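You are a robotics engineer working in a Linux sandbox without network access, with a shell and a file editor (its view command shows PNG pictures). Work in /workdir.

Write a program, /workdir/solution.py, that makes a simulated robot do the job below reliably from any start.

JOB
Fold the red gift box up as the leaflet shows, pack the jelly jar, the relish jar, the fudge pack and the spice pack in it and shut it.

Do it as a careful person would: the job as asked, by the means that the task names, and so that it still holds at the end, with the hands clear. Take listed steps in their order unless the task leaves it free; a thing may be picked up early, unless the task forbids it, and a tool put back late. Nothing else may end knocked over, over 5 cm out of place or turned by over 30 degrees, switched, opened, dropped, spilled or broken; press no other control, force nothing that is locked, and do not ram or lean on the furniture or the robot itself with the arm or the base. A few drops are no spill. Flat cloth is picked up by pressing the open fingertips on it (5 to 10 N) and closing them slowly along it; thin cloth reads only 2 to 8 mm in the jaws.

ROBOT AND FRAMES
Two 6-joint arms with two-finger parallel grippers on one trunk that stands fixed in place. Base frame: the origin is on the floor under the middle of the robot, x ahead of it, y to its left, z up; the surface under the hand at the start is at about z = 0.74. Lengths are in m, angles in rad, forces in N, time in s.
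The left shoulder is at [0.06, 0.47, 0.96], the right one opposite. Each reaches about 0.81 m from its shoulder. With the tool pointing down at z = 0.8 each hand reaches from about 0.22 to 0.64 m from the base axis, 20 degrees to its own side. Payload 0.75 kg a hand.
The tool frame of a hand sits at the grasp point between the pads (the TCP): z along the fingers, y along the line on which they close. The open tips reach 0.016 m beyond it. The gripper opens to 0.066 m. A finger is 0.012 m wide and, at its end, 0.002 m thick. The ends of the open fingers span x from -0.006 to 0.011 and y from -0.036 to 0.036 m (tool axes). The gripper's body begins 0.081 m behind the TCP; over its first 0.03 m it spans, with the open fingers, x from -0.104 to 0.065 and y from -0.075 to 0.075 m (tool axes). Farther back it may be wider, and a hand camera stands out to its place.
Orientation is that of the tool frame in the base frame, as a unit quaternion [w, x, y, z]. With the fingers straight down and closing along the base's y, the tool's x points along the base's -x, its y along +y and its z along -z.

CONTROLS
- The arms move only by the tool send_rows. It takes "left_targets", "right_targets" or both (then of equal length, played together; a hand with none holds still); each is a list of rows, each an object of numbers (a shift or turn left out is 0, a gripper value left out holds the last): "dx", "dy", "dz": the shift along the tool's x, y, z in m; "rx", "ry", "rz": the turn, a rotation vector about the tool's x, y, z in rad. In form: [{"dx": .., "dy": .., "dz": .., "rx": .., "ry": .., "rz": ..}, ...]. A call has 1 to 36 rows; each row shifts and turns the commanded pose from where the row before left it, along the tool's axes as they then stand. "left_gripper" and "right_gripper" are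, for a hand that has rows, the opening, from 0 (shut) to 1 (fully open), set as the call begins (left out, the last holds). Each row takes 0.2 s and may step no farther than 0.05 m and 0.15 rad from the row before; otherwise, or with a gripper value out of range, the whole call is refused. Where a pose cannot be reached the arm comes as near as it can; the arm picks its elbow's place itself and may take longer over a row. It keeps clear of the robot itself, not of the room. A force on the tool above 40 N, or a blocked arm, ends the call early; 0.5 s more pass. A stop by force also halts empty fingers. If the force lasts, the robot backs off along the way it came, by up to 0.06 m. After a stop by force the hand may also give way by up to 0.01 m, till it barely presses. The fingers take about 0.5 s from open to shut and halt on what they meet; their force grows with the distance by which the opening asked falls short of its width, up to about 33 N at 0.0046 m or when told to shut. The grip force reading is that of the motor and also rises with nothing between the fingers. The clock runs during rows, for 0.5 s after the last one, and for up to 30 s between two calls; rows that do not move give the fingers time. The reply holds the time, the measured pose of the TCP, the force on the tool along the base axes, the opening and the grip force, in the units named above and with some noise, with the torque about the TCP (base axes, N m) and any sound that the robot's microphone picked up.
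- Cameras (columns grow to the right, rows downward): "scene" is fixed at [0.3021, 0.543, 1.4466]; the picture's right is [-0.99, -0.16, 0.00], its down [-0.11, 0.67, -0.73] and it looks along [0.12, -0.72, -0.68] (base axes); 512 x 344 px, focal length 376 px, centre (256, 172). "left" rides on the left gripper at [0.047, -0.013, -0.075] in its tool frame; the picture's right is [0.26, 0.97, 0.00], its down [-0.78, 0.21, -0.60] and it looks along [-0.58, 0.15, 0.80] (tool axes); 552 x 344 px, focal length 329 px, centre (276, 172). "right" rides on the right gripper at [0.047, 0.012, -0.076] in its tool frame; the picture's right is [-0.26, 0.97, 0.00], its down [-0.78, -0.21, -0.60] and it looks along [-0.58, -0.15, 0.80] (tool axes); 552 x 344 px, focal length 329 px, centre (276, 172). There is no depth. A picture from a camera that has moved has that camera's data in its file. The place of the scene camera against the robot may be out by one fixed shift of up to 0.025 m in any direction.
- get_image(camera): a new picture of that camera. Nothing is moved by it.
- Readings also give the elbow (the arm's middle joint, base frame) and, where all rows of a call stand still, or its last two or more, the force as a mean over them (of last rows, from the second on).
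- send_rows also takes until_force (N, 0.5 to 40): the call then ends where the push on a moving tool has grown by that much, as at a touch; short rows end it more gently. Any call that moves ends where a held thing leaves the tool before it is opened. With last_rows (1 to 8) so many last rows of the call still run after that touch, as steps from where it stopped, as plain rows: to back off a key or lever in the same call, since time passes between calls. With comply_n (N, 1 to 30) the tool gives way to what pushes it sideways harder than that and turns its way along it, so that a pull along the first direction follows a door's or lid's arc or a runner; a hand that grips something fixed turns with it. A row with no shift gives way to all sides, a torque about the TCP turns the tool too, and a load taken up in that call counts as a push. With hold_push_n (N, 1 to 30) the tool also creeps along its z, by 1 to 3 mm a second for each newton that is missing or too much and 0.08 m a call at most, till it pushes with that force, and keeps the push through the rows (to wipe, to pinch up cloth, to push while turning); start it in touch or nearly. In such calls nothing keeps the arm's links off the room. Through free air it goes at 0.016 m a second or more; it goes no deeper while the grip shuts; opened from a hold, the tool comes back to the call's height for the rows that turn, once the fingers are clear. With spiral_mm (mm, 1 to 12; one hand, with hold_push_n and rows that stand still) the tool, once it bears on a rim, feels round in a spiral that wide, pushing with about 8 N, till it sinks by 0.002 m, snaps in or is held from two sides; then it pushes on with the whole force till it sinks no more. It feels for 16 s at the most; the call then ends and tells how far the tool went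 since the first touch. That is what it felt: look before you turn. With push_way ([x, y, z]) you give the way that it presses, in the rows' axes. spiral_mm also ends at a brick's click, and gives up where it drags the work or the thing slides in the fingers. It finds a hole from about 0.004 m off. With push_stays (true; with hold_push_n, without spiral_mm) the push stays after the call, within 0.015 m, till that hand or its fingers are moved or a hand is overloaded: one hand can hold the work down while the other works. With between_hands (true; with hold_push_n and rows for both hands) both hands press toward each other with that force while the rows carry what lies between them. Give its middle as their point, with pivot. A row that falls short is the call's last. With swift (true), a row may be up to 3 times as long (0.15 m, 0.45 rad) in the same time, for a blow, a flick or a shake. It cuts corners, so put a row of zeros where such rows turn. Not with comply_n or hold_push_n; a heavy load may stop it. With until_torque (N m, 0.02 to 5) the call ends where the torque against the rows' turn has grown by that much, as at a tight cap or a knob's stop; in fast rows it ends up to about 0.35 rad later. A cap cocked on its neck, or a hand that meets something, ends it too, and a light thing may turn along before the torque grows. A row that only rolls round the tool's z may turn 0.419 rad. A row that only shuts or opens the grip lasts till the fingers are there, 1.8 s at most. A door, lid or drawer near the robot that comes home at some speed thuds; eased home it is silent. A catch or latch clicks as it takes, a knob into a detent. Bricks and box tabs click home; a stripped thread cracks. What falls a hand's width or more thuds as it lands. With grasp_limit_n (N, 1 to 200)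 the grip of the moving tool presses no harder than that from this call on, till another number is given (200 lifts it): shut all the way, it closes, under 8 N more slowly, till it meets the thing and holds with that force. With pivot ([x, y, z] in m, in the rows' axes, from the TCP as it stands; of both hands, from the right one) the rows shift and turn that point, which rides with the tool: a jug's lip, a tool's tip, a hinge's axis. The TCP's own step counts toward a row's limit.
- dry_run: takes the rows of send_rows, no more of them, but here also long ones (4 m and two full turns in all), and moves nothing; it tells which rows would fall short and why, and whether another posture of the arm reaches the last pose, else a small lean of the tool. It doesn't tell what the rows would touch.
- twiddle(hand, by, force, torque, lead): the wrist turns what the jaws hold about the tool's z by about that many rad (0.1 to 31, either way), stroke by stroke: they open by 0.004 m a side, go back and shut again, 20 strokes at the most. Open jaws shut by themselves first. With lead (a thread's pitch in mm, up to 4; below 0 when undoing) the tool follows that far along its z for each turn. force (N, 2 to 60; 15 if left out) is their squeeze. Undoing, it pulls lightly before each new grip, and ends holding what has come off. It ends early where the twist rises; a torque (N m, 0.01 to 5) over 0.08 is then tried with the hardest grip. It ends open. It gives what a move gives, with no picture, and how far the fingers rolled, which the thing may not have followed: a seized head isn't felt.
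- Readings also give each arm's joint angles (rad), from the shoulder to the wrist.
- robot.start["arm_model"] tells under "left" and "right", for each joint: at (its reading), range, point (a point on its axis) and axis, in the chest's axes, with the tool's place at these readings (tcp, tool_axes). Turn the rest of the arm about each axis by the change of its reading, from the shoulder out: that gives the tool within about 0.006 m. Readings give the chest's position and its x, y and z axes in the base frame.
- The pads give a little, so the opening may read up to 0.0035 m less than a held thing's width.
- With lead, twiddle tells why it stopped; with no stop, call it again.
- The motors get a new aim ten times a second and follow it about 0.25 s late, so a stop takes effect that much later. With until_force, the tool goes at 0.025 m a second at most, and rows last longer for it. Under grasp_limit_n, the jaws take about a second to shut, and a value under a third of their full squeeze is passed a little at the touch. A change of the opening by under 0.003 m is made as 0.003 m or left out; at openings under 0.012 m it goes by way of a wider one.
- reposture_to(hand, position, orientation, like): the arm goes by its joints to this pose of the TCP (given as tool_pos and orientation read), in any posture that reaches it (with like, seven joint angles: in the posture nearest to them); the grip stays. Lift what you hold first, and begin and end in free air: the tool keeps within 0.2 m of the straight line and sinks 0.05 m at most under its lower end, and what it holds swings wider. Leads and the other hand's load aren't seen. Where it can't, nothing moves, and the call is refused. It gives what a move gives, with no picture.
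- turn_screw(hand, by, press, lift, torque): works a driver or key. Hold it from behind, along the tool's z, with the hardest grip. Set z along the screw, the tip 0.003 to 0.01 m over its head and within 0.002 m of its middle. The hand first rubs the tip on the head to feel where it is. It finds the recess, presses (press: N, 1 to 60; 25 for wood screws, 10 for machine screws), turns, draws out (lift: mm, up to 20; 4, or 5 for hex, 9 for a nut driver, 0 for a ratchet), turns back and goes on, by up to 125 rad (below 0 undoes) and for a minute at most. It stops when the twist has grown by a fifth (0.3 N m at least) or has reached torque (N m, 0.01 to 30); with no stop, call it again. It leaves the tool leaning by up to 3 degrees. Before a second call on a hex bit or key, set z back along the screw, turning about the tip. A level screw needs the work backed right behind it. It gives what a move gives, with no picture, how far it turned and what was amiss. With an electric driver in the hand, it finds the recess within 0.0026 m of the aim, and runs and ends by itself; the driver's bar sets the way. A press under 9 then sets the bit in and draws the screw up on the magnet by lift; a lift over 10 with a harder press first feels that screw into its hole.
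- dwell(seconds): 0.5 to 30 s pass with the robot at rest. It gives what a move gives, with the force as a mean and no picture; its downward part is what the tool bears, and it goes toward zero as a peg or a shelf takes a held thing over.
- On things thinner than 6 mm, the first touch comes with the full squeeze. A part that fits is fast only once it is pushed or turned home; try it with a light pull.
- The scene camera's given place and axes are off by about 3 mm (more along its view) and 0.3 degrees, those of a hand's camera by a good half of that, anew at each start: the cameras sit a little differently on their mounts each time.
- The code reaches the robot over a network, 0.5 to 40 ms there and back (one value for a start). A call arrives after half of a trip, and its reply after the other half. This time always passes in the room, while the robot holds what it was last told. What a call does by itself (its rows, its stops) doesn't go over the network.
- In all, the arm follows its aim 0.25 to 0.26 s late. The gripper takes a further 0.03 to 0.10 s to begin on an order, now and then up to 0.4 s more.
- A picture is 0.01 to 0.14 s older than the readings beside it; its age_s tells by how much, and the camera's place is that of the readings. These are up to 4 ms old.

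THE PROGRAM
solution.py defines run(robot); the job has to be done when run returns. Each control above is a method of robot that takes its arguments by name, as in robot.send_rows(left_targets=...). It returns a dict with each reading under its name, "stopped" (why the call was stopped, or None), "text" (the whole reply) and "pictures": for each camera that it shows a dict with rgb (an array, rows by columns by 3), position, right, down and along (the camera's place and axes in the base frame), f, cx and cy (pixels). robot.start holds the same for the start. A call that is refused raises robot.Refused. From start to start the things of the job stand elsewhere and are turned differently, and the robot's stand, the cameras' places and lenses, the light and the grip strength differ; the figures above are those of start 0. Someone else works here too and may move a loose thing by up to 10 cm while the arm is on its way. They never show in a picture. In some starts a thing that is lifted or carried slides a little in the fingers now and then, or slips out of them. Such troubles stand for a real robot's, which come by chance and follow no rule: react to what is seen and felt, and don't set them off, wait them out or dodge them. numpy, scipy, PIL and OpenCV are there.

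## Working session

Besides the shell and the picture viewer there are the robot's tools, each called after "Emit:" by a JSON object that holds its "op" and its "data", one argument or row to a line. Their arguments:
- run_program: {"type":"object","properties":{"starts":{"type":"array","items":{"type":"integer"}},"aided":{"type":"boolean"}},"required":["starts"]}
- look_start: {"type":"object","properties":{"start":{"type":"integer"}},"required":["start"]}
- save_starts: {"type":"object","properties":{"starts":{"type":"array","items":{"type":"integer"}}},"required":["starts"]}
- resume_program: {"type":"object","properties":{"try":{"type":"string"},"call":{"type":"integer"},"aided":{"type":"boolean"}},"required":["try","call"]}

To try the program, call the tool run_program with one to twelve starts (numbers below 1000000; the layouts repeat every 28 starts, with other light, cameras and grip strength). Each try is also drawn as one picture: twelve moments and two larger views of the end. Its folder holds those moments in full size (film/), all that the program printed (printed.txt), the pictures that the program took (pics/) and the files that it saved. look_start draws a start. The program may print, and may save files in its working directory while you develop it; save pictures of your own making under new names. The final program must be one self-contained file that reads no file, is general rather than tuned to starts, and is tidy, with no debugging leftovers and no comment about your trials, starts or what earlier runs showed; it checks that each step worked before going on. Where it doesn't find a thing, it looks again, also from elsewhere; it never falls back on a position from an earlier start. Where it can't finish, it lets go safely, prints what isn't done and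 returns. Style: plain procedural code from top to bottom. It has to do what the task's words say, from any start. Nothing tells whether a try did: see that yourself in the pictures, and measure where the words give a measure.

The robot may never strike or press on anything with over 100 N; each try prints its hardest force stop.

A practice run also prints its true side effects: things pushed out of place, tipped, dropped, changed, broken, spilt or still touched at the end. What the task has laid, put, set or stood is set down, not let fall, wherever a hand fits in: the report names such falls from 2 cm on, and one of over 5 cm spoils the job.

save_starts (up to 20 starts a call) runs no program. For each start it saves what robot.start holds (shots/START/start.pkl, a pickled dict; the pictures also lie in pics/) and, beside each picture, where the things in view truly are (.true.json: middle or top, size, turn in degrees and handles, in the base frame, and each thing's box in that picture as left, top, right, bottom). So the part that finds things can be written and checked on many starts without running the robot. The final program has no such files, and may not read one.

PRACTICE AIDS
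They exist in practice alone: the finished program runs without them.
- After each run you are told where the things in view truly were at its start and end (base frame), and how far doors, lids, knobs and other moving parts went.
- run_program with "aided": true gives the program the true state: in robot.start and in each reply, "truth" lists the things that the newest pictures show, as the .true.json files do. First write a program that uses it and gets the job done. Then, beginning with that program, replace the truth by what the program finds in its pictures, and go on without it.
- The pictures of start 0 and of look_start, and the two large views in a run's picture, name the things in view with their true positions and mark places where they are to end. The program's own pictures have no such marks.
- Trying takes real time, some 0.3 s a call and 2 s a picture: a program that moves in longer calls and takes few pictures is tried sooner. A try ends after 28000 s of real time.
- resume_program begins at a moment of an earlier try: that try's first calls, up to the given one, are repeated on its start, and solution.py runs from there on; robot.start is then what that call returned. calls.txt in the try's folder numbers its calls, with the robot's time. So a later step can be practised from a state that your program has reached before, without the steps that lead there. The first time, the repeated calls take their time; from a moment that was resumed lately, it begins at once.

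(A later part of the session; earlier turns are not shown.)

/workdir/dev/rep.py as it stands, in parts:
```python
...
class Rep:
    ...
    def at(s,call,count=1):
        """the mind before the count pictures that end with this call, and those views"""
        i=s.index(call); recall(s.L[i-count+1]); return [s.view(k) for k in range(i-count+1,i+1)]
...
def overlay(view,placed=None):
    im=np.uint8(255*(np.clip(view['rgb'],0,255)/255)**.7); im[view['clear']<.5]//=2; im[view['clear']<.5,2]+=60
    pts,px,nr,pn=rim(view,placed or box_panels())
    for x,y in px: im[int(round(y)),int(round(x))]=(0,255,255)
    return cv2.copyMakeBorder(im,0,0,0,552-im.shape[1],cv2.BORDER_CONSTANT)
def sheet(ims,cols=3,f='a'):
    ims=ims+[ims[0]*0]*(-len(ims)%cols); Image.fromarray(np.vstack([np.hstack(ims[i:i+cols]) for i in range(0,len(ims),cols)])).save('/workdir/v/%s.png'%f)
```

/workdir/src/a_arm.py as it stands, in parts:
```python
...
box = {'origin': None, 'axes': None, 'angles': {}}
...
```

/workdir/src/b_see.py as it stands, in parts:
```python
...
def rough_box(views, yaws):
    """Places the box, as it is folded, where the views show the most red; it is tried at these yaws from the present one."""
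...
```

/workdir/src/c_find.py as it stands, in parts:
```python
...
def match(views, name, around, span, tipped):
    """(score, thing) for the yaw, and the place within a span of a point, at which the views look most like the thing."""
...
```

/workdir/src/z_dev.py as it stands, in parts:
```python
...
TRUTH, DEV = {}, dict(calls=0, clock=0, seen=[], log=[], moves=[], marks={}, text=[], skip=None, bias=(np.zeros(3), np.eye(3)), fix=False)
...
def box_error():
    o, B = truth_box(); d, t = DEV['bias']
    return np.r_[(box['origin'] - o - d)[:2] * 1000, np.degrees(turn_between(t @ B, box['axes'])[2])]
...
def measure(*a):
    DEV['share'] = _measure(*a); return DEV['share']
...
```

Emit:
{"op": "run_program", "data": {
  "starts": [15,20],
  "aided": true
}}

```text
start 15: the program ran to its end; ended at 908 s after 516 calls; force stops 1, the hardest at 40 N; side effects: none; picture: runs/069_start15/film.png
truly, at the start (base frame, m): red gift box middle [0.276, -0.062, 0.741], turned -83.0 degrees; jelly jar middle [0.531, 0.238, 0.76], turned -112.0 degrees; red gift box inside top [0.28, -0.062, 0.743], turned -83.0 degrees; relish jar middle [0.432, -0.245, 0.76], turned -175.0 degrees; fudge pack middle [0.586, 0.137, 0.75], turned 97.0 degrees; spice pack middle [0.404, -0.325, 0.75], turned -67.0 degrees; red gift box right inner wall middle [0.3, -0.263, 0.741], turned to 0.0 degrees (shut 90.0, open 0.0); red gift box right wall top middle [0.295, -0.228, 0.741], turned to 0.0 degrees (shut 90.0, open 0.0); red gift box right back ear middle [0.385, -0.174, 0.741], turned to 0.0 degrees (shut 90.0, open 0.0); red gift box right outer wall middle [0.291, -0.192, 0.741], turned to 0.0 degrees (shut 90.0, open 0.0); red gift box right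 lid wing middle [0.48, -0.151, 0.741], turned to 0.0 degrees (shut 90.0, open 0.0); red gift box left back ear middle [0.357, 0.072, 0.741], turned to 0.0 degrees (shut 90.0, open 0.0); red gift box left wall top middle [0.257, 0.104, 0.741], turned to 0.0 degrees (shut 90.0, open 0.0); red gift box left inner wall middle [0.253, 0.139, 0.741], turned to 0.0 degrees (shut 90.0, open 0.0); red gift box left outer wall middle [0.261, 0.068, 0.741], turned to 0.0 degrees (shut 90.0, open 0.0); red gift box right front ear middle [0.196, -0.196, 0.741], turned to -0.0 degrees (shut 90.0, open 0.0)
truly, at the end (base frame, m): red gift box left wall top middle [0.418, 0.094, 0.807], turned to 84.0 degrees (shut 90.0, open 0.0); red gift box right wall top middle [0.429, -0.096, 0.807], turned to 84.3 degrees (shut 90.0, open 0.0); red gift box left outer wall middle [0.418, 0.098, 0.774], turned to 89.6 degrees (shut 90.0, open 0.0); red gift box right outer wall middle [0.429, -0.099, 0.774], turned to 89.6 degrees (shut 90.0, open 0.0); red gift box right inner wall middle [0.429, -0.092, 0.775], turned to 95.0 degrees (shut 90.0, open 0.0); red gift box left inner wall middle [0.418, 0.09, 0.775], turned to 95.4 degrees (shut 90.0, open 0.0); red gift box right lid wing middle [0.428, -0.086, 0.78], turned to 92.9 degrees (shut 90.0, open 0.0); red gift box left lid wing middle [0.418, 0.085, 0.78], turned to 92.2 degrees (shut 90.0, open 0.0); red gift box front wall middle [0.359, -0.005, 0.774], turned to 89.2 degrees (shut 90.0, open 0.0); red gift box lid middle [0.424, -0.001, 0.804], turned to 90.9 degrees (shut 90.0, open 0.0); red gift box back wall middle [0.487, 0.003, 0.774], turned to 91.2 degrees (shut 90.0, open 0.0)
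truly, parts that move: red gift box right inner wall turns from 90 (shut) to 0 (open) degrees: 0 at the start, -0.4 to 111.6 on the way, 95 at the end; red gift box right wall top turns from 90 (shut) to 0 (open) degrees: 0 at the start, -0.4 to 98.8 on the way, 84.3 at the end; red gift box right back ear turns from 90 (shut) to 0 (open) degrees: 0 at the start, -1.8 to 148.8 on the way, 89.6 at the end; red gift box right outer wall turns from 90 (shut) to 0 (open) degrees: 0 at the start, 0 to 90.4 on the way, 89.6 at the end; red gift box right lid wing turns from 90 (shut) to 0 (open) degrees: 0 at the start, 0 to 155.7 on the way, 92.9 at the end; red gift box left back ear turns from 90 (shut) to 0 (open) degrees: 0 at the start, -26.7 to 147.5 on the way, 89.6 at the end; red gift box left wall top turns from 90 (shut) to 0 (open) degrees: 0 at the start, -1.5 to 99.2 on the way, 84 at the end; red gift box left inner wall turns from 90 (shut) to 0 (open) degrees: 0 at the start, -0.2 to 105.5 on the way, 95.4 at the end
The box is folded, packed and shut.

start 20: the program ran to its end; ended at 966 s after 557 calls; force stops 0; side effects: none; picture: runs/069_start20/film.png
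truly, at the start (base frame, m): red gift box middle [0.293, 0.033, 0.741], turned -117.0 degrees; jelly jar middle [0.374, 0.302, 0.76], turned 106.0 degrees; red gift box inside top [0.297, 0.031, 0.743], turned -117.0 degrees; relish jar middle [0.582, -0.219, 0.76], turned -102.0 degrees; fudge pack middle [0.504, 0.347, 0.75], turned 53.0 degrees; spice pack middle [0.4, -0.242, 0.75], turned 0.0 degrees; red gift box left wall top middle [0.37, 0.182, 0.741], turned to 0.0 degrees (shut 90.0, open 0.0); red gift box left inner wall middle [0.386, 0.213, 0.741], turned to 0.0 degrees (shut 90.0, open 0.0); red gift box left outer wall middle [0.353, 0.15, 0.741], turned to 0.0 degrees (shut 90.0, open 0.0); red gift box left front ear middle [0.265, 0.187, 0.741], turned to -0.0 degrees (shut 90.0, open 0.0); red gift box left back ear middle [0.435, 0.1, 0.741], turned to 0.0 degrees (shut 90.0, open 0.0); red gift box right back ear middle [0.322, -0.12, 0.741], turned to 0.0 degrees (shut 90.0, open 0.0); red gift box right lid wing middle [0.414, -0.154, 0.741], turned to 0.0 degrees (shut 90.0, open 0.0); red gift box right outer wall middle [0.234, -0.083, 0.741], turned to 0.0 degrees (shut 90.0, open 0.0); red gift box right wall top middle [0.217, -0.115, 0.741], turned to 0.0 degrees (shut 90.0, open 0.0); red gift box right inner wall middle [0.201, -0.147, 0.741], turned to 0.0 degrees (shut 90.0, open 0.0)
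truly, at the end (base frame, m): red gift box right wall top middle [0.435, -0.095, 0.807], turned to 76.0 degrees (shut 90.0, open 0.0); red gift box left wall top middle [0.43, 0.095, 0.807], turned to 83.5 degrees (shut 90.0, open 0.0); red gift box right outer wall middle [0.435, -0.098, 0.774], turned to 89.7 degrees (shut 90.0, open 0.0); red gift box right inner wall middle [0.435, -0.091, 0.776], turned to 103.2 degrees (shut 90.0, open 0.0); red gift box left outer wall middle [0.43, 0.099, 0.774], turned to 89.6 degrees (shut 90.0, open 0.0); red gift box left inner wall middle [0.43, 0.092, 0.775], turned to 95.8 degrees (shut 90.0, open 0.0); red gift box front wall middle [0.368, -0.002, 0.774], turned to 89.3 degrees (shut 90.0, open 0.0); red gift box lid middle [0.433, 0.0, 0.804], turned to 91.1 degrees (shut 90.0, open 0.0); red gift box back wall middle [0.496, 0.002, 0.774], turned to 91.0 degrees (shut 90.0, open 0.0)
truly, parts that move: red gift box left wall top turns from 90 (shut) to 0 (open) degrees: 0 at the start, -0.2 to 99 on the way, 83.5 at the end; red gift box left inner wall turns from 90 (shut) to 0 (open) degrees: 0 at the start, 0 to 111.4 on the way, 95.8 at the end; red gift box left outer wall turns from 90 (shut) to 0 (open) degrees: 0 at the start, -0.1 to 90.4 on the way, 89.6 at the end; red gift box left front ear turns from 90 (shut) to 0 (open) degrees: -0 at the start, -26.5 to 148.1 on the way, 89.6 at the end; red gift box left back ear turns from 90 (shut) to 0 (open) degrees: 0 at the start, -27 to 144.8 on the way, 89.6 at the end; red gift box right back ear turns from 90 (shut) to 0 (open) degrees: 0 at the start, -1.2 to 151.3 on the way, 89.6 at the end; red gift box right lid wing turns from 90 (shut) to 0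 (open) degrees: 0 at the start, -0.2 to 150 on the way, 89.4 at the end; red gift box right outer wall turns from 90 (shut) to 0 (open) degrees: 0 at the start, -0.1 to 90.4 on the way, 89.7 at the end
The box is folded, packed and shut.
```

```bash
cd /workdir; grep -v -e "^   see" runs/069_start20/dev.txt | cut -c1-175 | sed -n '1,12p;/== router/,$p' | grep -v -e " over " -e " down " -e "  up " -e butt
```

```text
bias [ 1.8 -4.   0. ] -0.56 cpu 54.0 items [ 3.2 -2.   0. ] [-0.8 -1.   0. ] [ 2.2 -4.   1. ] [-2.8  1.   0. ]
table [0.339 0.5  ] [0.245 0.325] leaflet [0.66 0.22 0.74] scene [  0.2 -12.   16.3  -0.4   0.1  -1.8]
    [  3.  -1.   4.  25. -37. -66.] [ 1.4  0.4 -1.   0.1  1.8  0.2]
    [-19.   1.   2.  17.  11.  39.] [ 0.2  0.6  0.4  0.2 -0.2  0.1]
35 30s == step0  | 293 33 741 y-27 t0
   item 38 relish jar 0.93 [-3.8 -2.   0. ] [ 582. -219.  760.] 0
40 69s   took relish jar [371.   92.6  11.7] g42.0 [-18. -10.   4.]  | 293 33 741 y-27 t0
   item 47 relish jar 0.93 [-2.8 -2.   0. ] [ 602. -235.  760.] 0
   item 50 spice pack 1.02 [-4.8  2.   0. ] [ 400. -242.  750.] 0
52 87s   took spice pack [218.2 197.4   3.4] g34.8 [-1. -1.  4.]  | 293 33 741 y-27 t0
253 480s == router back=68 lbe=86 rfe=87 ro=28 rt=3 ri=8 | 428 8 742 y1 t0
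258 486s   let go [-54.6  78.3  89.3] g39.7 [ 8. -8. -6.] back=68? lbe=86 rfe=87 ro=29 rt=3 ri=8 | 434 6 741 y3 t0
266 499s   pinch [91.5 65.9 73.6] g1.9 [-12.   5.   5.] back=69 lbe=86 rfe=87 ro=30 rt=3 ri=8 | 434 6 742 y3 t0
269 501s == held back=80 lid=6 lbe=86 rfe=87? ro=29 rt=3 ri=8 | 432 7 742 y4 t0
270 503s   under [-33.6 217.5  55.9] g65.9 [-9. -3.  5.] back=81 lid=6 lbe=86 rfe=87? ro=36 rt=4 ri=8 | 432 7 742 y4 t0
283 515s == rolled lid=2 lbe=86 rt=71 ri=90 | 435 9 742 y5 t0
285 518s   pinched [-30.9  97.3  17.8] g8.9 [ 11.  15. -10.] front=87 lid=2 lbe=86 rt=66 ri=114 | 434 6 742 y6 t0
286 521s   slid [-29.4  97.3  18. ] g9.9 [ -8. -14.  15.] front=87 lid=2 lbe=86 rt=72 ri=108 | 435 7 742 y6 t0
288 524s   pinched [-32.7  97.1  16.2] g8.9 [11. 16.  0.] front=86 lid=2 lbe=86 rt=70 ri=110 | 432 6 741 y5 t0
289 528s   slid [-30.9  97.9  17.4] g10.4 [ -9. -15.  15.] front=86 lid=2 lbe=86 rt=77 ri=103 | 433 7 743 y6 t1
291 530s   pinched [-33.1  97.7  14.4] g8.9 [11. 16. -2.] front=84 lid=2 lbe=86 rt=74 ri=106 | 431 5 742 y5 t0
   ! call 292 ['<lambda>', 'lock_side', 'move'] ['heard: click, click']
292 534s   slid [-33.   99.   15.2] g11.4 [ -9. -13.  11.] front=84 lid=2 lbe=86 rt=80 ri=100 | 432 6 743 y5 t1
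294 537s == right lid=2 lbe=86 rt=77 ri=103 | 429 4 741 y5 t0
318 573s == louter lo=28 lt=7 li=2 rt=77 ri=103 | 431 0 742 y5 t0
319 575s   under [-32.5 218.8  56.9] g65.9 [-6.  3.  5.] lo=33 lt=7 li=2 rt=77 ri=103 | 431 0 742 y5 t0
333 588s   pinched [-28.9  91.   26.4] g9.1 [  7. -13.  -2.] front=87 lt=69 li=111 rt=77 ri=103 | 431 0 741 y4 t0
   ! call 334 ['<lambda>', 'lock_side', 'move'] ['heard: click, click']
334 591s   slid [-28.6  92.1  25.5] g10.1 [-8. 10. 19.] front=87 lt=82 li=98 rt=78 ri=103 | 431 0 741 y4 t0
345 603s == step2  | 431 1 741 y5 t0
   item 348 jelly jar 0.98 [ 2.2 -3.   0. ] [580. 343. 760.] 0
350 615s   took jelly jar [180.6 324.2  15.4] g42.2 [-5.  2.  4.]  | 431 1 741 y5 t0
   item 353 jelly jar 0.96 [ 0.7 -1.5  0. ] [430. 187. 845.] 1
353 619s   in hand [0. 0. 0.]  | 431 1 741 y5 t0
   item 359 jelly jar 0.84 [-2.5 -2.4  0. ] [466.  42. 763.] 0
365 636s == jelly jar  | 431 1 741 y5 t0
   item 368 relish jar 0.95 [-1.8 -2.   0. ] [ 602. -235.  760.] 0
370 648s   took relish jar [152.8 251.9  17.3] g42.0 [-4. -2.  6.]  | 431 1 741 y5 t0
   item 373 relish jar 0.98 [-0.   0.2  0. ] [ 457. -178.  842.] 1
373 652s   in hand [1. 0. 0.]  | 431 1 741 y5 t0
   item 379 relish jar 0.83 [0.  0.3 0. ] [468. -30. 763.] 0
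385 669s == relish jar  | 431 1 741 y5 t0
   item 388 fudge pack 1.00 [ 0.2 -4.  -2. ] [504. 347. 750.] 0
390 679s   took fudge pack [101.  335.9   2.4] g35.5 [ 1. -0.  6.]  | 431 1 741 y5 t0
   item 393 fudge pack 1.00 [-2.5 -0.6 -4. ] [373. 182. 831.] 1
393 683s   in hand [-2.  1.  0.]  | 431 1 741 y5 t0
   item 399 fudge pack 0.98 [-1.6 -0.8  2. ] [411.  34. 753.] 0
405 700s == fudge pack  | 431 1 741 y5 t0
   item 408 spice pack 1.01 [-6.8 -4.   1. ] [ 681. -250.  750.] 0
410 709s   took spice pack [225.7 271.4   7.1] g34.8 [-12.  -4.   4.]  | 431 1 741 y5 t0
   item 417 spice pack 1.01 [-2.8  1.   2. ] [ 423. -218.  750.] 0
   item 421 spice pack 1.01 [-0.8 -0.  -1. ] [ 423. -218.  750.] 0
423 733s   took spice pack [-26.4 217.8   6.2] g34.8 [2. 1. 4.]  | 431 1 741 y5 t0
   item 426 spice pack 0.99 [ 1.  -0.3  3. ] [ 399. -182.  832.] 0
426 736s   in hand [ 1. -1.  0.]  | 431 1 741 y5 t0
   item 432 spice pack 1.01 [1.  0.9 1. ] [407. -34. 753.] 0
438 753s == spice pack  | 431 1 741 y5 t0
438 753s == step3  | 431 1 741 y5 t0
448 769s   dragged  | 422 0 741 y1 t0
452 778s   pinch [ 57.9  62.1 234.6] g1.7 [-11.   4.   2.] lid=2 | 422 0 741 y1 t0
471 822s   pinch [ 59.8  62.  232. ] g1.9 [-8. -6.  0.] rw=90 | 421 2 741 y1 t0
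480 848s == wings lw=89 rw=90 | 420 0 741 y1 t0
485 866s   bent [ 39.2  60.5 190.7] g1.9 [-7. -6.  5.] lid=-4 tuck=96 lw=89 rw=90 | 422 0 742 y2 t0
491 874s == creased tuck=55 lw=89 rw=90? | 422 0 741 y2 t0
495 883s   at 15 68 [ -8.3  -0.1 193.6] g56.6 [16. 18.  3.] lid=12 tuck=72 lw=89 rw=90 | 422 0 741 y2 t0
497 886s   at 32 84 [-39.4  -0.6 158. ] g56.8 [6. 6. 6.] lid=29 tuck=85 lw=89 rw=90 | 422 0 741 y2 t0
499 887s   at 43 104 [-47.3  -2.9 124.2] g57.0 [-0. -0.  7.] lid=40 tuck=103 lw=89 rw=90 | 424 0 741 y2 t0
501 888s   at 50 124 [-38.5  -5.4 110.6] g50.7 [-10. -11.   5.] lid=48 tuck=110 lw=89 rw=90 | 432 3 741 y2 t0
   ! call 502 ['shut_lid', 'tuck_in', 'move'] ['stopped in row 3 (right hand): the held thing left the tool; the commanded pose is now the measured one']
505 892s   at 58 128 [-42.4  -6.3  95.4] g46.9 [ 9. 17.  1.] lid=58 tuck=112 lw=89 rw=89 | 433 3 741 y1 t0
507 894s   at 66 122 [-46.4  -4.5  88. ] g47.1 [11. 17. -0.] lid=63 tuck=109 lw=89 rw=89 | 432 1 741 y2 t0
509 895s   at 73 111 [-51.9  -4.   85.8] g51.5 [ -8. -10.   7.] lid=66 tuck=103 lw=89 rw=89 | 433 1 741 y2 t0
511 897s   at 79 98 [-58.8  -2.5  78.8] g55.7 [1. 1. 6.] lid=73 tuck=101 lw=89 rw=89 | 433 1 741 y2 t0
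514 899s   pressed [-11.5   1.9  64.6] g55.5 [-10. -13.   4.] lid=91 tuck=89? lw=89 rw=89 | 433 1 741 y2 t0
   BAD 524 find_box share 0.61 err [-15.1   2.1  -0. ] *lid-9 *tuck+1 lbe-7
530 934s   at 50 68 [-71.3   1.3 127.5] g57.0 [-1. -1. -4.] lid=91 tuck=89? lw=89? rw=89? | 432 0 741 y2 t0?
532 936s   at 50 84 [-64.5   2.4 116.7] g57.0 [-3. -3.  4.] lid=91 tuck=89? lw=89? rw=89? | 432 0 741 y2 t0?
534 937s   at 50 104 [-52.5   1.3 108. ] g57.0 [-10. -14.  -0.] lid=91 tuck=89? lw=89? rw=89? | 432 0 741 y2 t0?
536 939s   at 50 124 [-37.6   0.4 102.9] g50.0 [-10. -14.  -0.] lid=91 tuck=89? lw=89? rw=89? | 432 0 741 y2 t0?
538 940s   at 58 128 [-41.3  -2.2  88.8] g46.9 [11. 16. -3.] lid=91 tuck=89? lw=89? rw=89? | 432 0 741 y2 t0?
540 942s   at 66 122 [-47.5  -1.5  80.5] g46.9 [10. 16. -4.] lid=91 tuck=89? lw=89? rw=89? | 432 0 741 y2 t0?
542 943s   at 73 111 [-56.3  -0.4  77.6] g50.9 [-10. -13.   1.] lid=91 tuck=89? lw=89? rw=89? | 432 0 741 y2 t0?
544 945s   at 79 98 [-62.4   1.3  71.4] g54.9 [-2. -4.  2.] lid=91 tuck=89? lw=89? rw=89? | 432 0 741 y2 t0?
547 947s   pressed [-12.1  -0.2  64. ] g54.7 [4. 4. 6.] lid=91 tuck=89? lw=89? rw=89? | 432 0 741 y2 t0?
   BAD 557 find_box share 0.62 err [-14.9   2.   -0. ] *lid-1 *tuck+1 lbe-7
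557 966s == step4 lid=91 tuck=89? lw=89? rw=89? | 432 0 741 y2 t0?
557 966s END lid=91 tuck=89? lw=89? rw=89? | 432 0 741 y2 t0?
```

```bash
cd /workdir; sed -n 30,60p dev/rep.py; cat src/f_lid.py; sed -n 186,353p src/b_see.py
```

```text
def overlay(view,placed=None):
    im=np.uint8(255*(np.clip(view['rgb'],0,255)/255)**.7); im[view['clear']<.5]//=2; im[view['clear']<.5,2]+=60
    pts,px,nr,pn=rim(view,placed or box_panels())
    for x,y in px: im[int(round(y)),int(round(x))]=(0,255,255)
    return cv2.copyMakeBorder(im,0,0,0,552-im.shape[1],cv2.BORDER_CONSTANT)
def sheet(ims,cols=3,f='a'):
    ims=ims+[ims[0]*0]*(-len(ims)%cols); Image.fromarray(np.vstack([np.hstack(ims[i:i+cols]) for i in range(0,len(ims),cols)])).save('/workdir/v/%s.png'%f)


# ---------------------------------------------------------------- the lid

# Rows of: the lid's angle, the tuck flap's angle, how far from its crease a finger pushes the flap, and the finger gap.
CLOSING = [(15, 68, 0.043, 0.057), (32, 84, 0.043, 0.057), (43, 104, 0.043, 0.057), (50, 124, 0.043, 0.05), (58, 128, 0.041, 0.047),
           (66, 122, 0.034, 0.047), (73, 111, 0.025, 0.051), (79, 98, 0.016, 0.055)]


def tuck_grip(hand, lid, tuck):
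    R, shift = box_panels(lid=lid, tuck=tuck)['tuck'][:2]
    return at_tip(R @ [0.296, SIDE[hand] * 0.063, CARD / 2] + shift, R @ axes_from([-cos(65), -SIDE[hand] * sin(65), 0], [0, 0, SIDE[hand]]))


def hold_tuck(robot, hand):
    """Pinches the flat tuck flap, which holds the lid for the other hand."""
    take_hold(robot, hand, lambda: tuck_grip(hand, 0, 0), 0.06, 0.05, 0.2)


def fold_wing(robot, hand):
    """Sweeps a wing of the lid round with the shut fingers, far enough for it to stay square."""
    name = hand + ' wing'
    for _ in range(3):
        poses = [in_box(hand, (0.064 - 0.045 * sin(a), 0.087 + 0.045 * cos(a), 0.135), lean(hand, np.interp(a, [40, 110], [0, 30]), 60, 90))
                 for a in np.linspace(-30, 148, 17)]
        box['angles'][name] = 88
        sweep(robot, hand, poses, shifted(poses[0], box_way(hand, [0, 0.06, 0.03])), 0.15)
        go_home(robot, hand, 0.15)
        if look(robot, [hand], name)[name] > 72:
            return
    raise Stuck(f'the {hand} wing does not stay in')


def hold_wall(robot, hand):
    press(robot, {hand: on_wall(hand)}, {hand: 0.05}, 0.12, 14)


def crease_tuck(robot, hand):
    """Bends the pinched tuck flap square to the lid and lets it go."""
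    moving(lambda s: dict(box['angles'], lid=-8 * s, tuck=98 * s))  #dev
    move(robot, hand, [tuck_grip(hand, -8 * s, 98 * s) for s in np.linspace(0, 1, 16)[1:]])
    wait(robot, SETTING / 2)
    snap(robot, 'scene'); say('  bent', hand)  #dev
    moving(lambda s: dict(box['angles'], lid=-8 + 8 * s, tuck=98 - 38 * s))  #dev
    move(robot, hand, [tuck_grip(hand, -8 + 8 * s, 98 - 38 * s) for s in np.linspace(0, 1, 6)[1:]])
    box['angles'].update(lid=0, tuck=56)
    let_go(robot, hand, 0.06)
    go_home(robot, hand, 0.2)
    if look(robot, [hand], 'tuck')['tuck'] < 30:
        raise Stuck('the tuck flap does not stay bent')


def lid_point(name, u, lid, tuck=0):
    """A point of the outer face of the lid or the tuck flap, in the box frame."""
    R, shift = placements(np.zeros(3), np.eye(3), {'back': 90, 'lid': lid, 'tuck': tuck})[name][:2]
    return R @ [u, 0, 0] + shift


def across_lid(hand, ahead, inward):
    return turn([0, np.radians(-ahead), 0]) @ lean(hand, 0, inward, -90)


def over_corner(hand, lid, tuck, radius, opening):
    """The pose with the near fingertip on the tuck flap, so far from its crease, and the far one on the lid or above it."""
    near = lid_point('tuck', 0.2536 + radius, lid, tuck)
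    far = min((lid_point('lid', u, lid) for u in np.arange(0.17, 0.24, 0.0005)), key=lambda p: abs(np.linalg.norm(p - near) - opening))
    ahead = max(10, np.degrees(np.arctan2(far[2] - near[2], far[0] - near[0])))
    return in_box(hand, near, across_lid(hand, ahead, np.interp(lid, [0, 55], [24, 12])), opening / 2)


def tuck_in(robot, hand):
    """One finger pushes the tuck flap round and in behind the front wall, the other presses the lid down."""
    lid, tuck = np.clip(box['angles']['lid'], 0, 56), np.clip(box['angles']['tuck'], 30, 64)
    path = np.array([(lid, tuck, *CLOSING[0][2:])] + [(max(lid - 6, row[0]), *row[1:]) for row in CLOSING])
    travel(robot, {hand: raised(over_corner(hand, *path[0]), 0.025)}, {hand: path[0, 3]}, 0.26)
    for a, b in zip(path, path[1:]):
        moving(lambda s: dict(box['angles'], lid=a[0] + s * (b[0] - a[0]), tuck=a[1] + s * (b[1] - a[1])))  #dev
        move(robot, hand, [over_corner(hand, *(a + (b - a) * s)) for s in (0.25, 0.5, 0.75, 1)], b[3], 0.01)
        snap(robot, 'scene'); say('  at %d %d' % tuple(b[:2]), hand, b[3] / 2)  #dev
    on_lid = [in_box(hand, lid_point('lid', 0.205, angle), across_lid(hand, ahead, 12), -path[-1, 3] / 2) for angle, ahead in ((83, 0), (86, -5), (90, -5))]
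    box['angles'].update(lid=90, tuck=90)
    move(robot, hand, on_lid, step=0.006)
    move(robot, hand, on_lid[-1:] * 3, push=DOWN * 4)
    snap(robot, 'scene'); say('  pressed', hand, -0.0275)  #dev
    wait(robot, SETTING / 4)
    move(robot, hand, [raised(on_lid[-1], 0.09)], step=0.012)
    go_home(robot, hand, 0.17)


def shut_lid(robot):
    """Steps 6 and 7 of the leaflet."""
    square_up(robot, WORK_PLACE, on_wall)
    hold_tuck(robot, 'left')
    fold_wing(robot, 'right')
    let_go(robot, 'left', 0.09)
    find_box(robot)
    hold_tuck(robot, 'right')
    fold_wing(robot, 'left')
    mark('wings')  #dev
    hold_wall(robot, 'left')
    crease_tuck(robot, 'right')
    mark('creased')  #dev
    for _ in range(4):
        tuck_in(robot, 'right')
        let_go(robot, 'left', 0.06, 0.05)
        if find_box(robot, 'lid', 'tuck')['lid'] > 82 and box['angles']['tuck'] > 75:
            return
        hold_wall(robot, 'left')
    raise Stuck('the lid does not stay shut')


# ---------------------------------------------------------------- the job

def withdraw(robot):
    """Lets go of everything and takes both hands clear."""
    for hand in HANDS:
        if not arm[hand]['push'].any():
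            restart_from_reading(hand)
        if arm[hand]['goal'][0][2] < TABLE + 0.17 or gap(hand) < 0.01:
            let_go(robot, hand, 0.07, max(0.03, gap(hand) + 0.01))
    for hand in HANDS:
        go_home(robot, hand)


def run(robot):
    steps = [('find the box, the jars and the packs', survey), ('make room on the table', clear_table), ('fold the box', fold_tray),
             ('pack the jars and the packs', pack_all), ('shut the lid', shut_lid)]
    set_up(robot)
    for done, (_, step) in enumerate(steps):
        try:
            step(robot)
            mark('step%d' % done)  #dev
        except (Stuck, robot.Refused) as trouble:
            print(f'Stopped: {trouble}. Not done: ' + '; '.join(words for words, _ in steps[done:]) + '.')
            try:
                withdraw(robot)
            except (Stuck, robot.Refused) as further:
                print(f'The hands are not quite clear: {further}.')
            return
    print('The box is folded, packed and shut.')
def silhouette(view, placed):
    mask = np.zeros(view['red'].shape, np.uint8)
    for name in PANELS:
        paint(mask, view, face(name, placed, facing(view, name, placed)))
    return cv2.morphologyEx(mask, cv2.MORPH_CLOSE, np.ones((3, 3))).astype(np.float32)


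def telling(view, placed):
    """The clear part of a view, less the panels seen edge-on, whose cut edge hides where the red ends."""
    mask = view['clear'].copy()
    for name in PANELS:
        corners = face(name, placed)
        ray = corners.mean(0) - view['place']
        if abs(ray @ placed[name][0][:, 2]) * 0.065 * view['f'] < 3.5 * (ray @ ray) and ((corners - view['place']) @ view['axes'][:, 2] > 0.02).all():
            cv2.polylines(mask, [np.int32(np.round(project(view, corners)))], True, 0, 3)
    return mask


def red_votes(view):
    return np.clip((view['red'] - 0.18) / 0.06, -1, 1)


def rim(view, placed):
    """The points of the box's edges that bound it in a view: place, pixel, outward normal and panel."""
    mask = silhouette(view, placed)
    points = np.vstack([(EDGES[name][:, :3] + [0, 0, facing(view, name, placed)]) @ placed[name][0].T + placed[name][1] for name in PANELS])
    ways = np.vstack([EDGES[name][:, 3:] @ placed[name][0].T for name in PANELS])
    panels = np.repeat(list(PANELS), [len(EDGES[name]) for name in PANELS])
    pixels = project(view, points)
    along = project(view, points + 1e-3 * ways) - pixels
    normals = along[:, ::-1] * [1, -1] / (np.linalg.norm(along, axis=1, keepdims=True) + 1e-9)
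    step = sample(mask, pixels + 1.5 * normals) - sample(mask, pixels - 1.5 * normals)
    normals[step > 0] *= -1
    keep = (np.abs(step) > 0.6) & (sample(mask, pixels + 4 * normals) < 0.3) & ((points - view['place']) @ view['axes'][:, 2] > 0.03)
    keep &= ((pixels > 3) & (pixels < np.array(mask.shape[::-1]) - 4)).all(1) & (sample(telling(view, placed), pixels) > 0.9)
    return points[keep], pixels[keep], normals[keep], panels[keep]


def seek_edges(view, pixels, normals, reach):
    """How far along each normal the red ends, and whether it does within reach."""
    steps = np.arange(-reach - 3, reach + 3.1)
    probes = pixels[:, None] + steps[None, :, None] * normals[:, None]
    red, unseen = sample(view['red'], probes), sample(view['clear'], probes) < 0.9
    fall = (red[:, :-4] + red[:, 1:-3] - red[:, 3:-1] - red[:, 4:]) / 2
    fall[unseen[:, :-4] | unseen[:, 4:]] = 0
    steps = steps[2:-2]
    best = np.argmax((fall * (1 - 0.5 * (steps / reach) ** 2))[:, 1:-1], 1) + 1
    before, peak, after = (fall[np.arange(len(pixels)), best + k] for k in (-1, 0, 1))
    fraction = np.clip(0.5 * (before - after) / np.minimum(before - 2 * peak + after, -1e-6), -1, 1)
    return steps[best] + fraction, (peak > 0.08) & (before > 0) & (after > 0)


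def rim_errors(view, placed, reach):
    """For the rim's points whose edge is found: the error in pixels, the panel, and how the error answers
    to a shift and a turn about the base's origin. Last, for all the rim's points, whether they lie on their edge."""
    points, pixels, normals, panels = rim(view, placed)
    if len(points) < 5:
        return np.zeros(0), panels[:0], np.zeros((0, 6)), []
    errors, found = seek_edges(view, pixels, normals, reach)
    local = (points - view['place']) @ view['axes']
    gradient = (np.c_[normals, -(normals * local[:, :2]).sum(1) / local[:, 2]] * view['f'] / local[:, 2:]) @ view['axes'].T
    return errors[found], panels[found], np.c_[gradient, np.cross(points, gradient)][found], list(found & (np.abs(errors) < 2))


def motions_about(point):
    """Shifts along and turns about the base's axes through a point, as shifts and turns about the base's origin."""
    return np.block([[np.eye(3), np.cross(point, np.eye(3)).T], [np.zeros((3, 3)), np.eye(3)]])


def robust_step(J, errors, reach, state, spread):
    """Gauss-Newton step with outliers weighted down; the state is held to zero with the given spread."""
    prior, step = np.diag(1 / np.square(spread)), np.zeros(len(state))
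    for round_ in range(6):
        scale = max(reach / 6, 1) * (2 if round_ < 2 else 1)
        weights = 1 / (1 + ((errors - J @ step) / scale) ** 2) ** 2 / max(reach / 5, 1) ** 2 / 16
        step = np.linalg.solve(J.T @ (weights[:, None] * J) + prior, J.T @ (weights * errors) - prior @ state)
    return step


def shift_box(step):
    box.update(origin=box['origin'] + [*step[:2], 0], axes=turn([0, 0, step[2]]) @ box['axes'])


def rough_box(views, yaws):
    """Places the box, as it is folded, where the views show the most red; it is tried at these yaws from the present one."""
    table, best = grid(box['origin'], 0.7, 0.005), (-np.inf,)
    votes = [shown(view, red_votes(view), table) for view in views]
    for yaw in yaws:
        placed = placements(box['origin'], yawed(yaw) @ box['axes'], box['angles'])
        scores = 0
        for view, vote in zip(views, votes):
            pattern = np.zeros((161, 161), np.float32)
            for name in PANELS:
                rays = face(name, placed) - view['place']
                shadow = view['place'] + rays * (TABLE - view['place'][2]) / np.minimum(rays[:, 2:], -0.02)
                cv2.fillPoly(pattern, [np.int32(np.round((shadow - box['origin'])[:, 1::-1] / 0.005 + 80))], 1)
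            scores = scores + cv2.matchTemplate(vote, pattern, cv2.TM_CCORR)
        i, j = np.unravel_index(scores.argmax(), scores.shape)
        if scores[i, j] > best[0]:
            best = (scores[i, j], table[i + 80, j + 80], yawed(yaw) @ box['axes'])
    box['origin'], box['axes'] = best[1:]


def rough_crease(views, name):
    """Sets a crease to the angle at which the box best covers the red; where the views can't tell, it stays as expected.
    What is not red counts double, as the leaflet has red on it too."""
    def covered(angle):
        placed = box_panels(**{name: angle})
        return sum((silhouette(view, placed) * areas).sum() for view, areas in zip(views, votes)) - 4e-6 * abs(angle - box['angles'][name])
    votes = [np.minimum(red_votes(view), 2 * red_votes(view)) * view['clear'] * (np.linalg.norm(view['place'] - box['origin']) / view['f']) ** 2
             for view in views]
    box['angles'][name] = max(np.arange(0, 110, 6.0), key=covered)


def fit_box(views, doubtful=(), slack=(0.015, 0.06), camera_slack=None):
    """Fits the box's place, its creases and a small error of each camera to its rim in the views.
    Gives the share of the rim that lies where it should, and the last camera's error."""
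    spread = [slack[0], slack[0], slack[1]] + [0.3 if name in doubtful else 0.04 for name in CREASES]
    first = len(spread)
    for view in views:
        spread += np.repeat(camera_slack or ((0.002, 0.008) if view['camera'] in HANDS else (0.0005, 0.0003)), 3).tolist()
    state = np.zeros(len(spread))
    for width in (0.024, 0.016, 0.01, 0.006, 0.004, 0.003):
        placed, rows, errors, hits = box_panels(), [], [], []
        for k, view in enumerate(views):
            reach = int(np.clip(width * view['f'] / np.linalg.norm(view['place'] - box['origin']), 3, 40))
            error, panels, answers, on_edge = rim_errors(view, placed, reach)
            J = np.zeros((len(error), len(state)))
            J[:, :3] = answers @ motions_about(box['origin'])[:, [0, 1, 5]]
            for i, name in enumerate(CREASES):
                moved = np.isin(panels, [other for other in PANELS if hangs_on(other, name)])
                J[moved, 3 + i] = answers[moved] @ motions_about(placed[name][2])[:, 3:] @ placed[name][3]
            J[:, first + 6 * k:first + 6 * k + 6] = -answers @ motions_about(view['place'])
            rows.append(J / max(reach / 5, 1))
            errors.append(error / max(reach / 5, 1))
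            hits += on_edge
        step = robust_step(np.vstack(rows), np.concatenate(errors), 5, state, spread)
        state += step
        shift_box(step)
        box['angles'] = {name: box['angles'][name] + np.degrees(step[3 + i]) for i, name in enumerate(CREASES)}
        for k, view in enumerate(views):
            nudge(view, step[first + 6 * k:first + 6 * k + 6])
    return sum(hits) / (len(hits) + 20), state[-6:]


def fit_arms(views, reaches):
    """Fits the flat blank's place, both arms' joint offsets and the cameras' mounts to the views.
    Gives the share of the blank's rim that lies where it should."""
    spread = np.array([0.05, 0.05, 0.2] + 2 * ([0.012, 0.008, 0.012, 0.04, 0.04, 0.04] + [0.0012] * 3 + [0.003] * 3))
    columns = {'left': slice(3, 15), 'right': slice(15, 27)}
    for reach in reaches:
        placed, rows, errors, hits = box_panels(), [], [], []
        for view in views:
            motion = place_camera(view)
            error, _, answers, on_edge = rim_errors(view, placed, reach)
            J = np.zeros((len(error), 27))
            J[:, :3] = answers @ motions_about(box['origin'])[:, [0, 1, 5]]
            J[:, columns[view['camera']]] = -answers @ motions_about(view['place']) @ motion
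            rows.append(J)
            errors.append(error)
            hits += on_edge
        state = np.concatenate([np.zeros(3)] + [np.r_[arm[hand]['offsets'][JOINTS], arm[hand]['mount']] for hand in HANDS])
        step = robust_step(np.vstack(rows), np.concatenate(errors), reach, state, spread)
        shift_box(step)
        for hand in HANDS:
            arm[hand]['offsets'][JOINTS] += step[columns[hand]][:6]
            arm[hand]['mount'] += step[columns[hand]][6:]
    return sum(hits) / (len(hits) + 20)
```

```bash
cd /workdir; cat > /tmp/f1.py <<'E'
exec(open('/workdir/dev/rep.py').read())
import re
# all find_box calls with a shut lid: compare the fit from the expected place with the fresh one
for run in sys.argv[1:]:
  for d in sorted(glob.glob('/workdir/runs/'+run)):
    R=Rep(d.split('/')[-1]); 
    for line in open(d+'/dev.txt'):
        m=re.match(r'\s+(see|BAD) (\d+) find_box share ([\d.]+)',line)
        if not m or not ('*lid' in line or float(m[3])<0.72): continue
        call=int(m[2]); doubt=['lid','tuck'] if '*lid' in line else []
        views=R.at(call,3); exp=dict(box,angles=dict(box['angles'])); s=d.split('/')[-1]+' %d'%call
        for afresh in (0,1):
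            box.update(exp,angles=dict(exp['angles']))
            if afresh: rough_box(views,range(-42,43,3))
            sh=measure([dict(v) for v in views],doubt)
            s+=' | %.2f %s lid %.0f tuck %.0f'%(sh,np.round(box_error()),box['angles']['lid'],box['angles']['tuck'])
        print(s,'true',TRUTH['lid']['now'])
    if run.startswith('069_start20'):
        views=R.at(524,3); measure(views,['lid','tuck']); sheet([overlay(v) for v in views])
E
python3 /tmp/f1.py '069_start20' '069_start15' '054_*' 2>&1 | cut -c1-170
```

```text
069_start20 524 | 0.61 [-15.   2.  -0.] lid 82 tuck 90 | 0.88 [ 2.  3. -0.] lid 91 tuck 90 true 90.9
069_start20 557 | 0.62 [-15.   2.  -0.] lid 90 tuck 90 | 0.91 [ 3.  3. -0.] lid 103 tuck 90 true 91.1
069_start15 516 | 0.94 [ 3. -1.  1.] lid 98 tuck 90 | 0.94 [ 3. -1.  1.] lid 98 tuck 90 true 90.9
054_start11 476 | 0.88 [ 3. -2.  0.] lid 104 tuck 90 | 0.88 [ 3. -2.  0.] lid 104 tuck 90 true 90.4
054_start13 519 | 0.93 [ 2. -0.  0.] lid 90 tuck 90 | 0.93 [ 2. -0.  0.] lid 90 tuck 90 true 90.9
054_start14 483 | 0.95 [3. 1. 1.] lid 90 tuck 90 | 0.95 [3. 1. 1.] lid 90 tuck 90 true 90.9
054_start17 460 | 0.93 [ 1. -0.  1.] lid 93 tuck 90 | 0.93 [ 1. -1.  1.] lid 107 tuck 90 true 90.9
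054_start21 483 | 0.94 [ 1. -1.  1.] lid 106 tuck 90 | 0.93 [ 1. -1.  1.] lid 92 tuck 90 true 90.9
054_start4 473 | 0.94 [ 1.  2. -0.] lid 91 tuck 90 | 0.94 [ 1.  2. -0.] lid 91 tuck 90 true 90.9
054_start9 500 | 0.94 [0. 2. 0.] lid 93 tuck 90 | 0.94 [0. 2. 0.] lid 93 tuck 90 true 90.9
```

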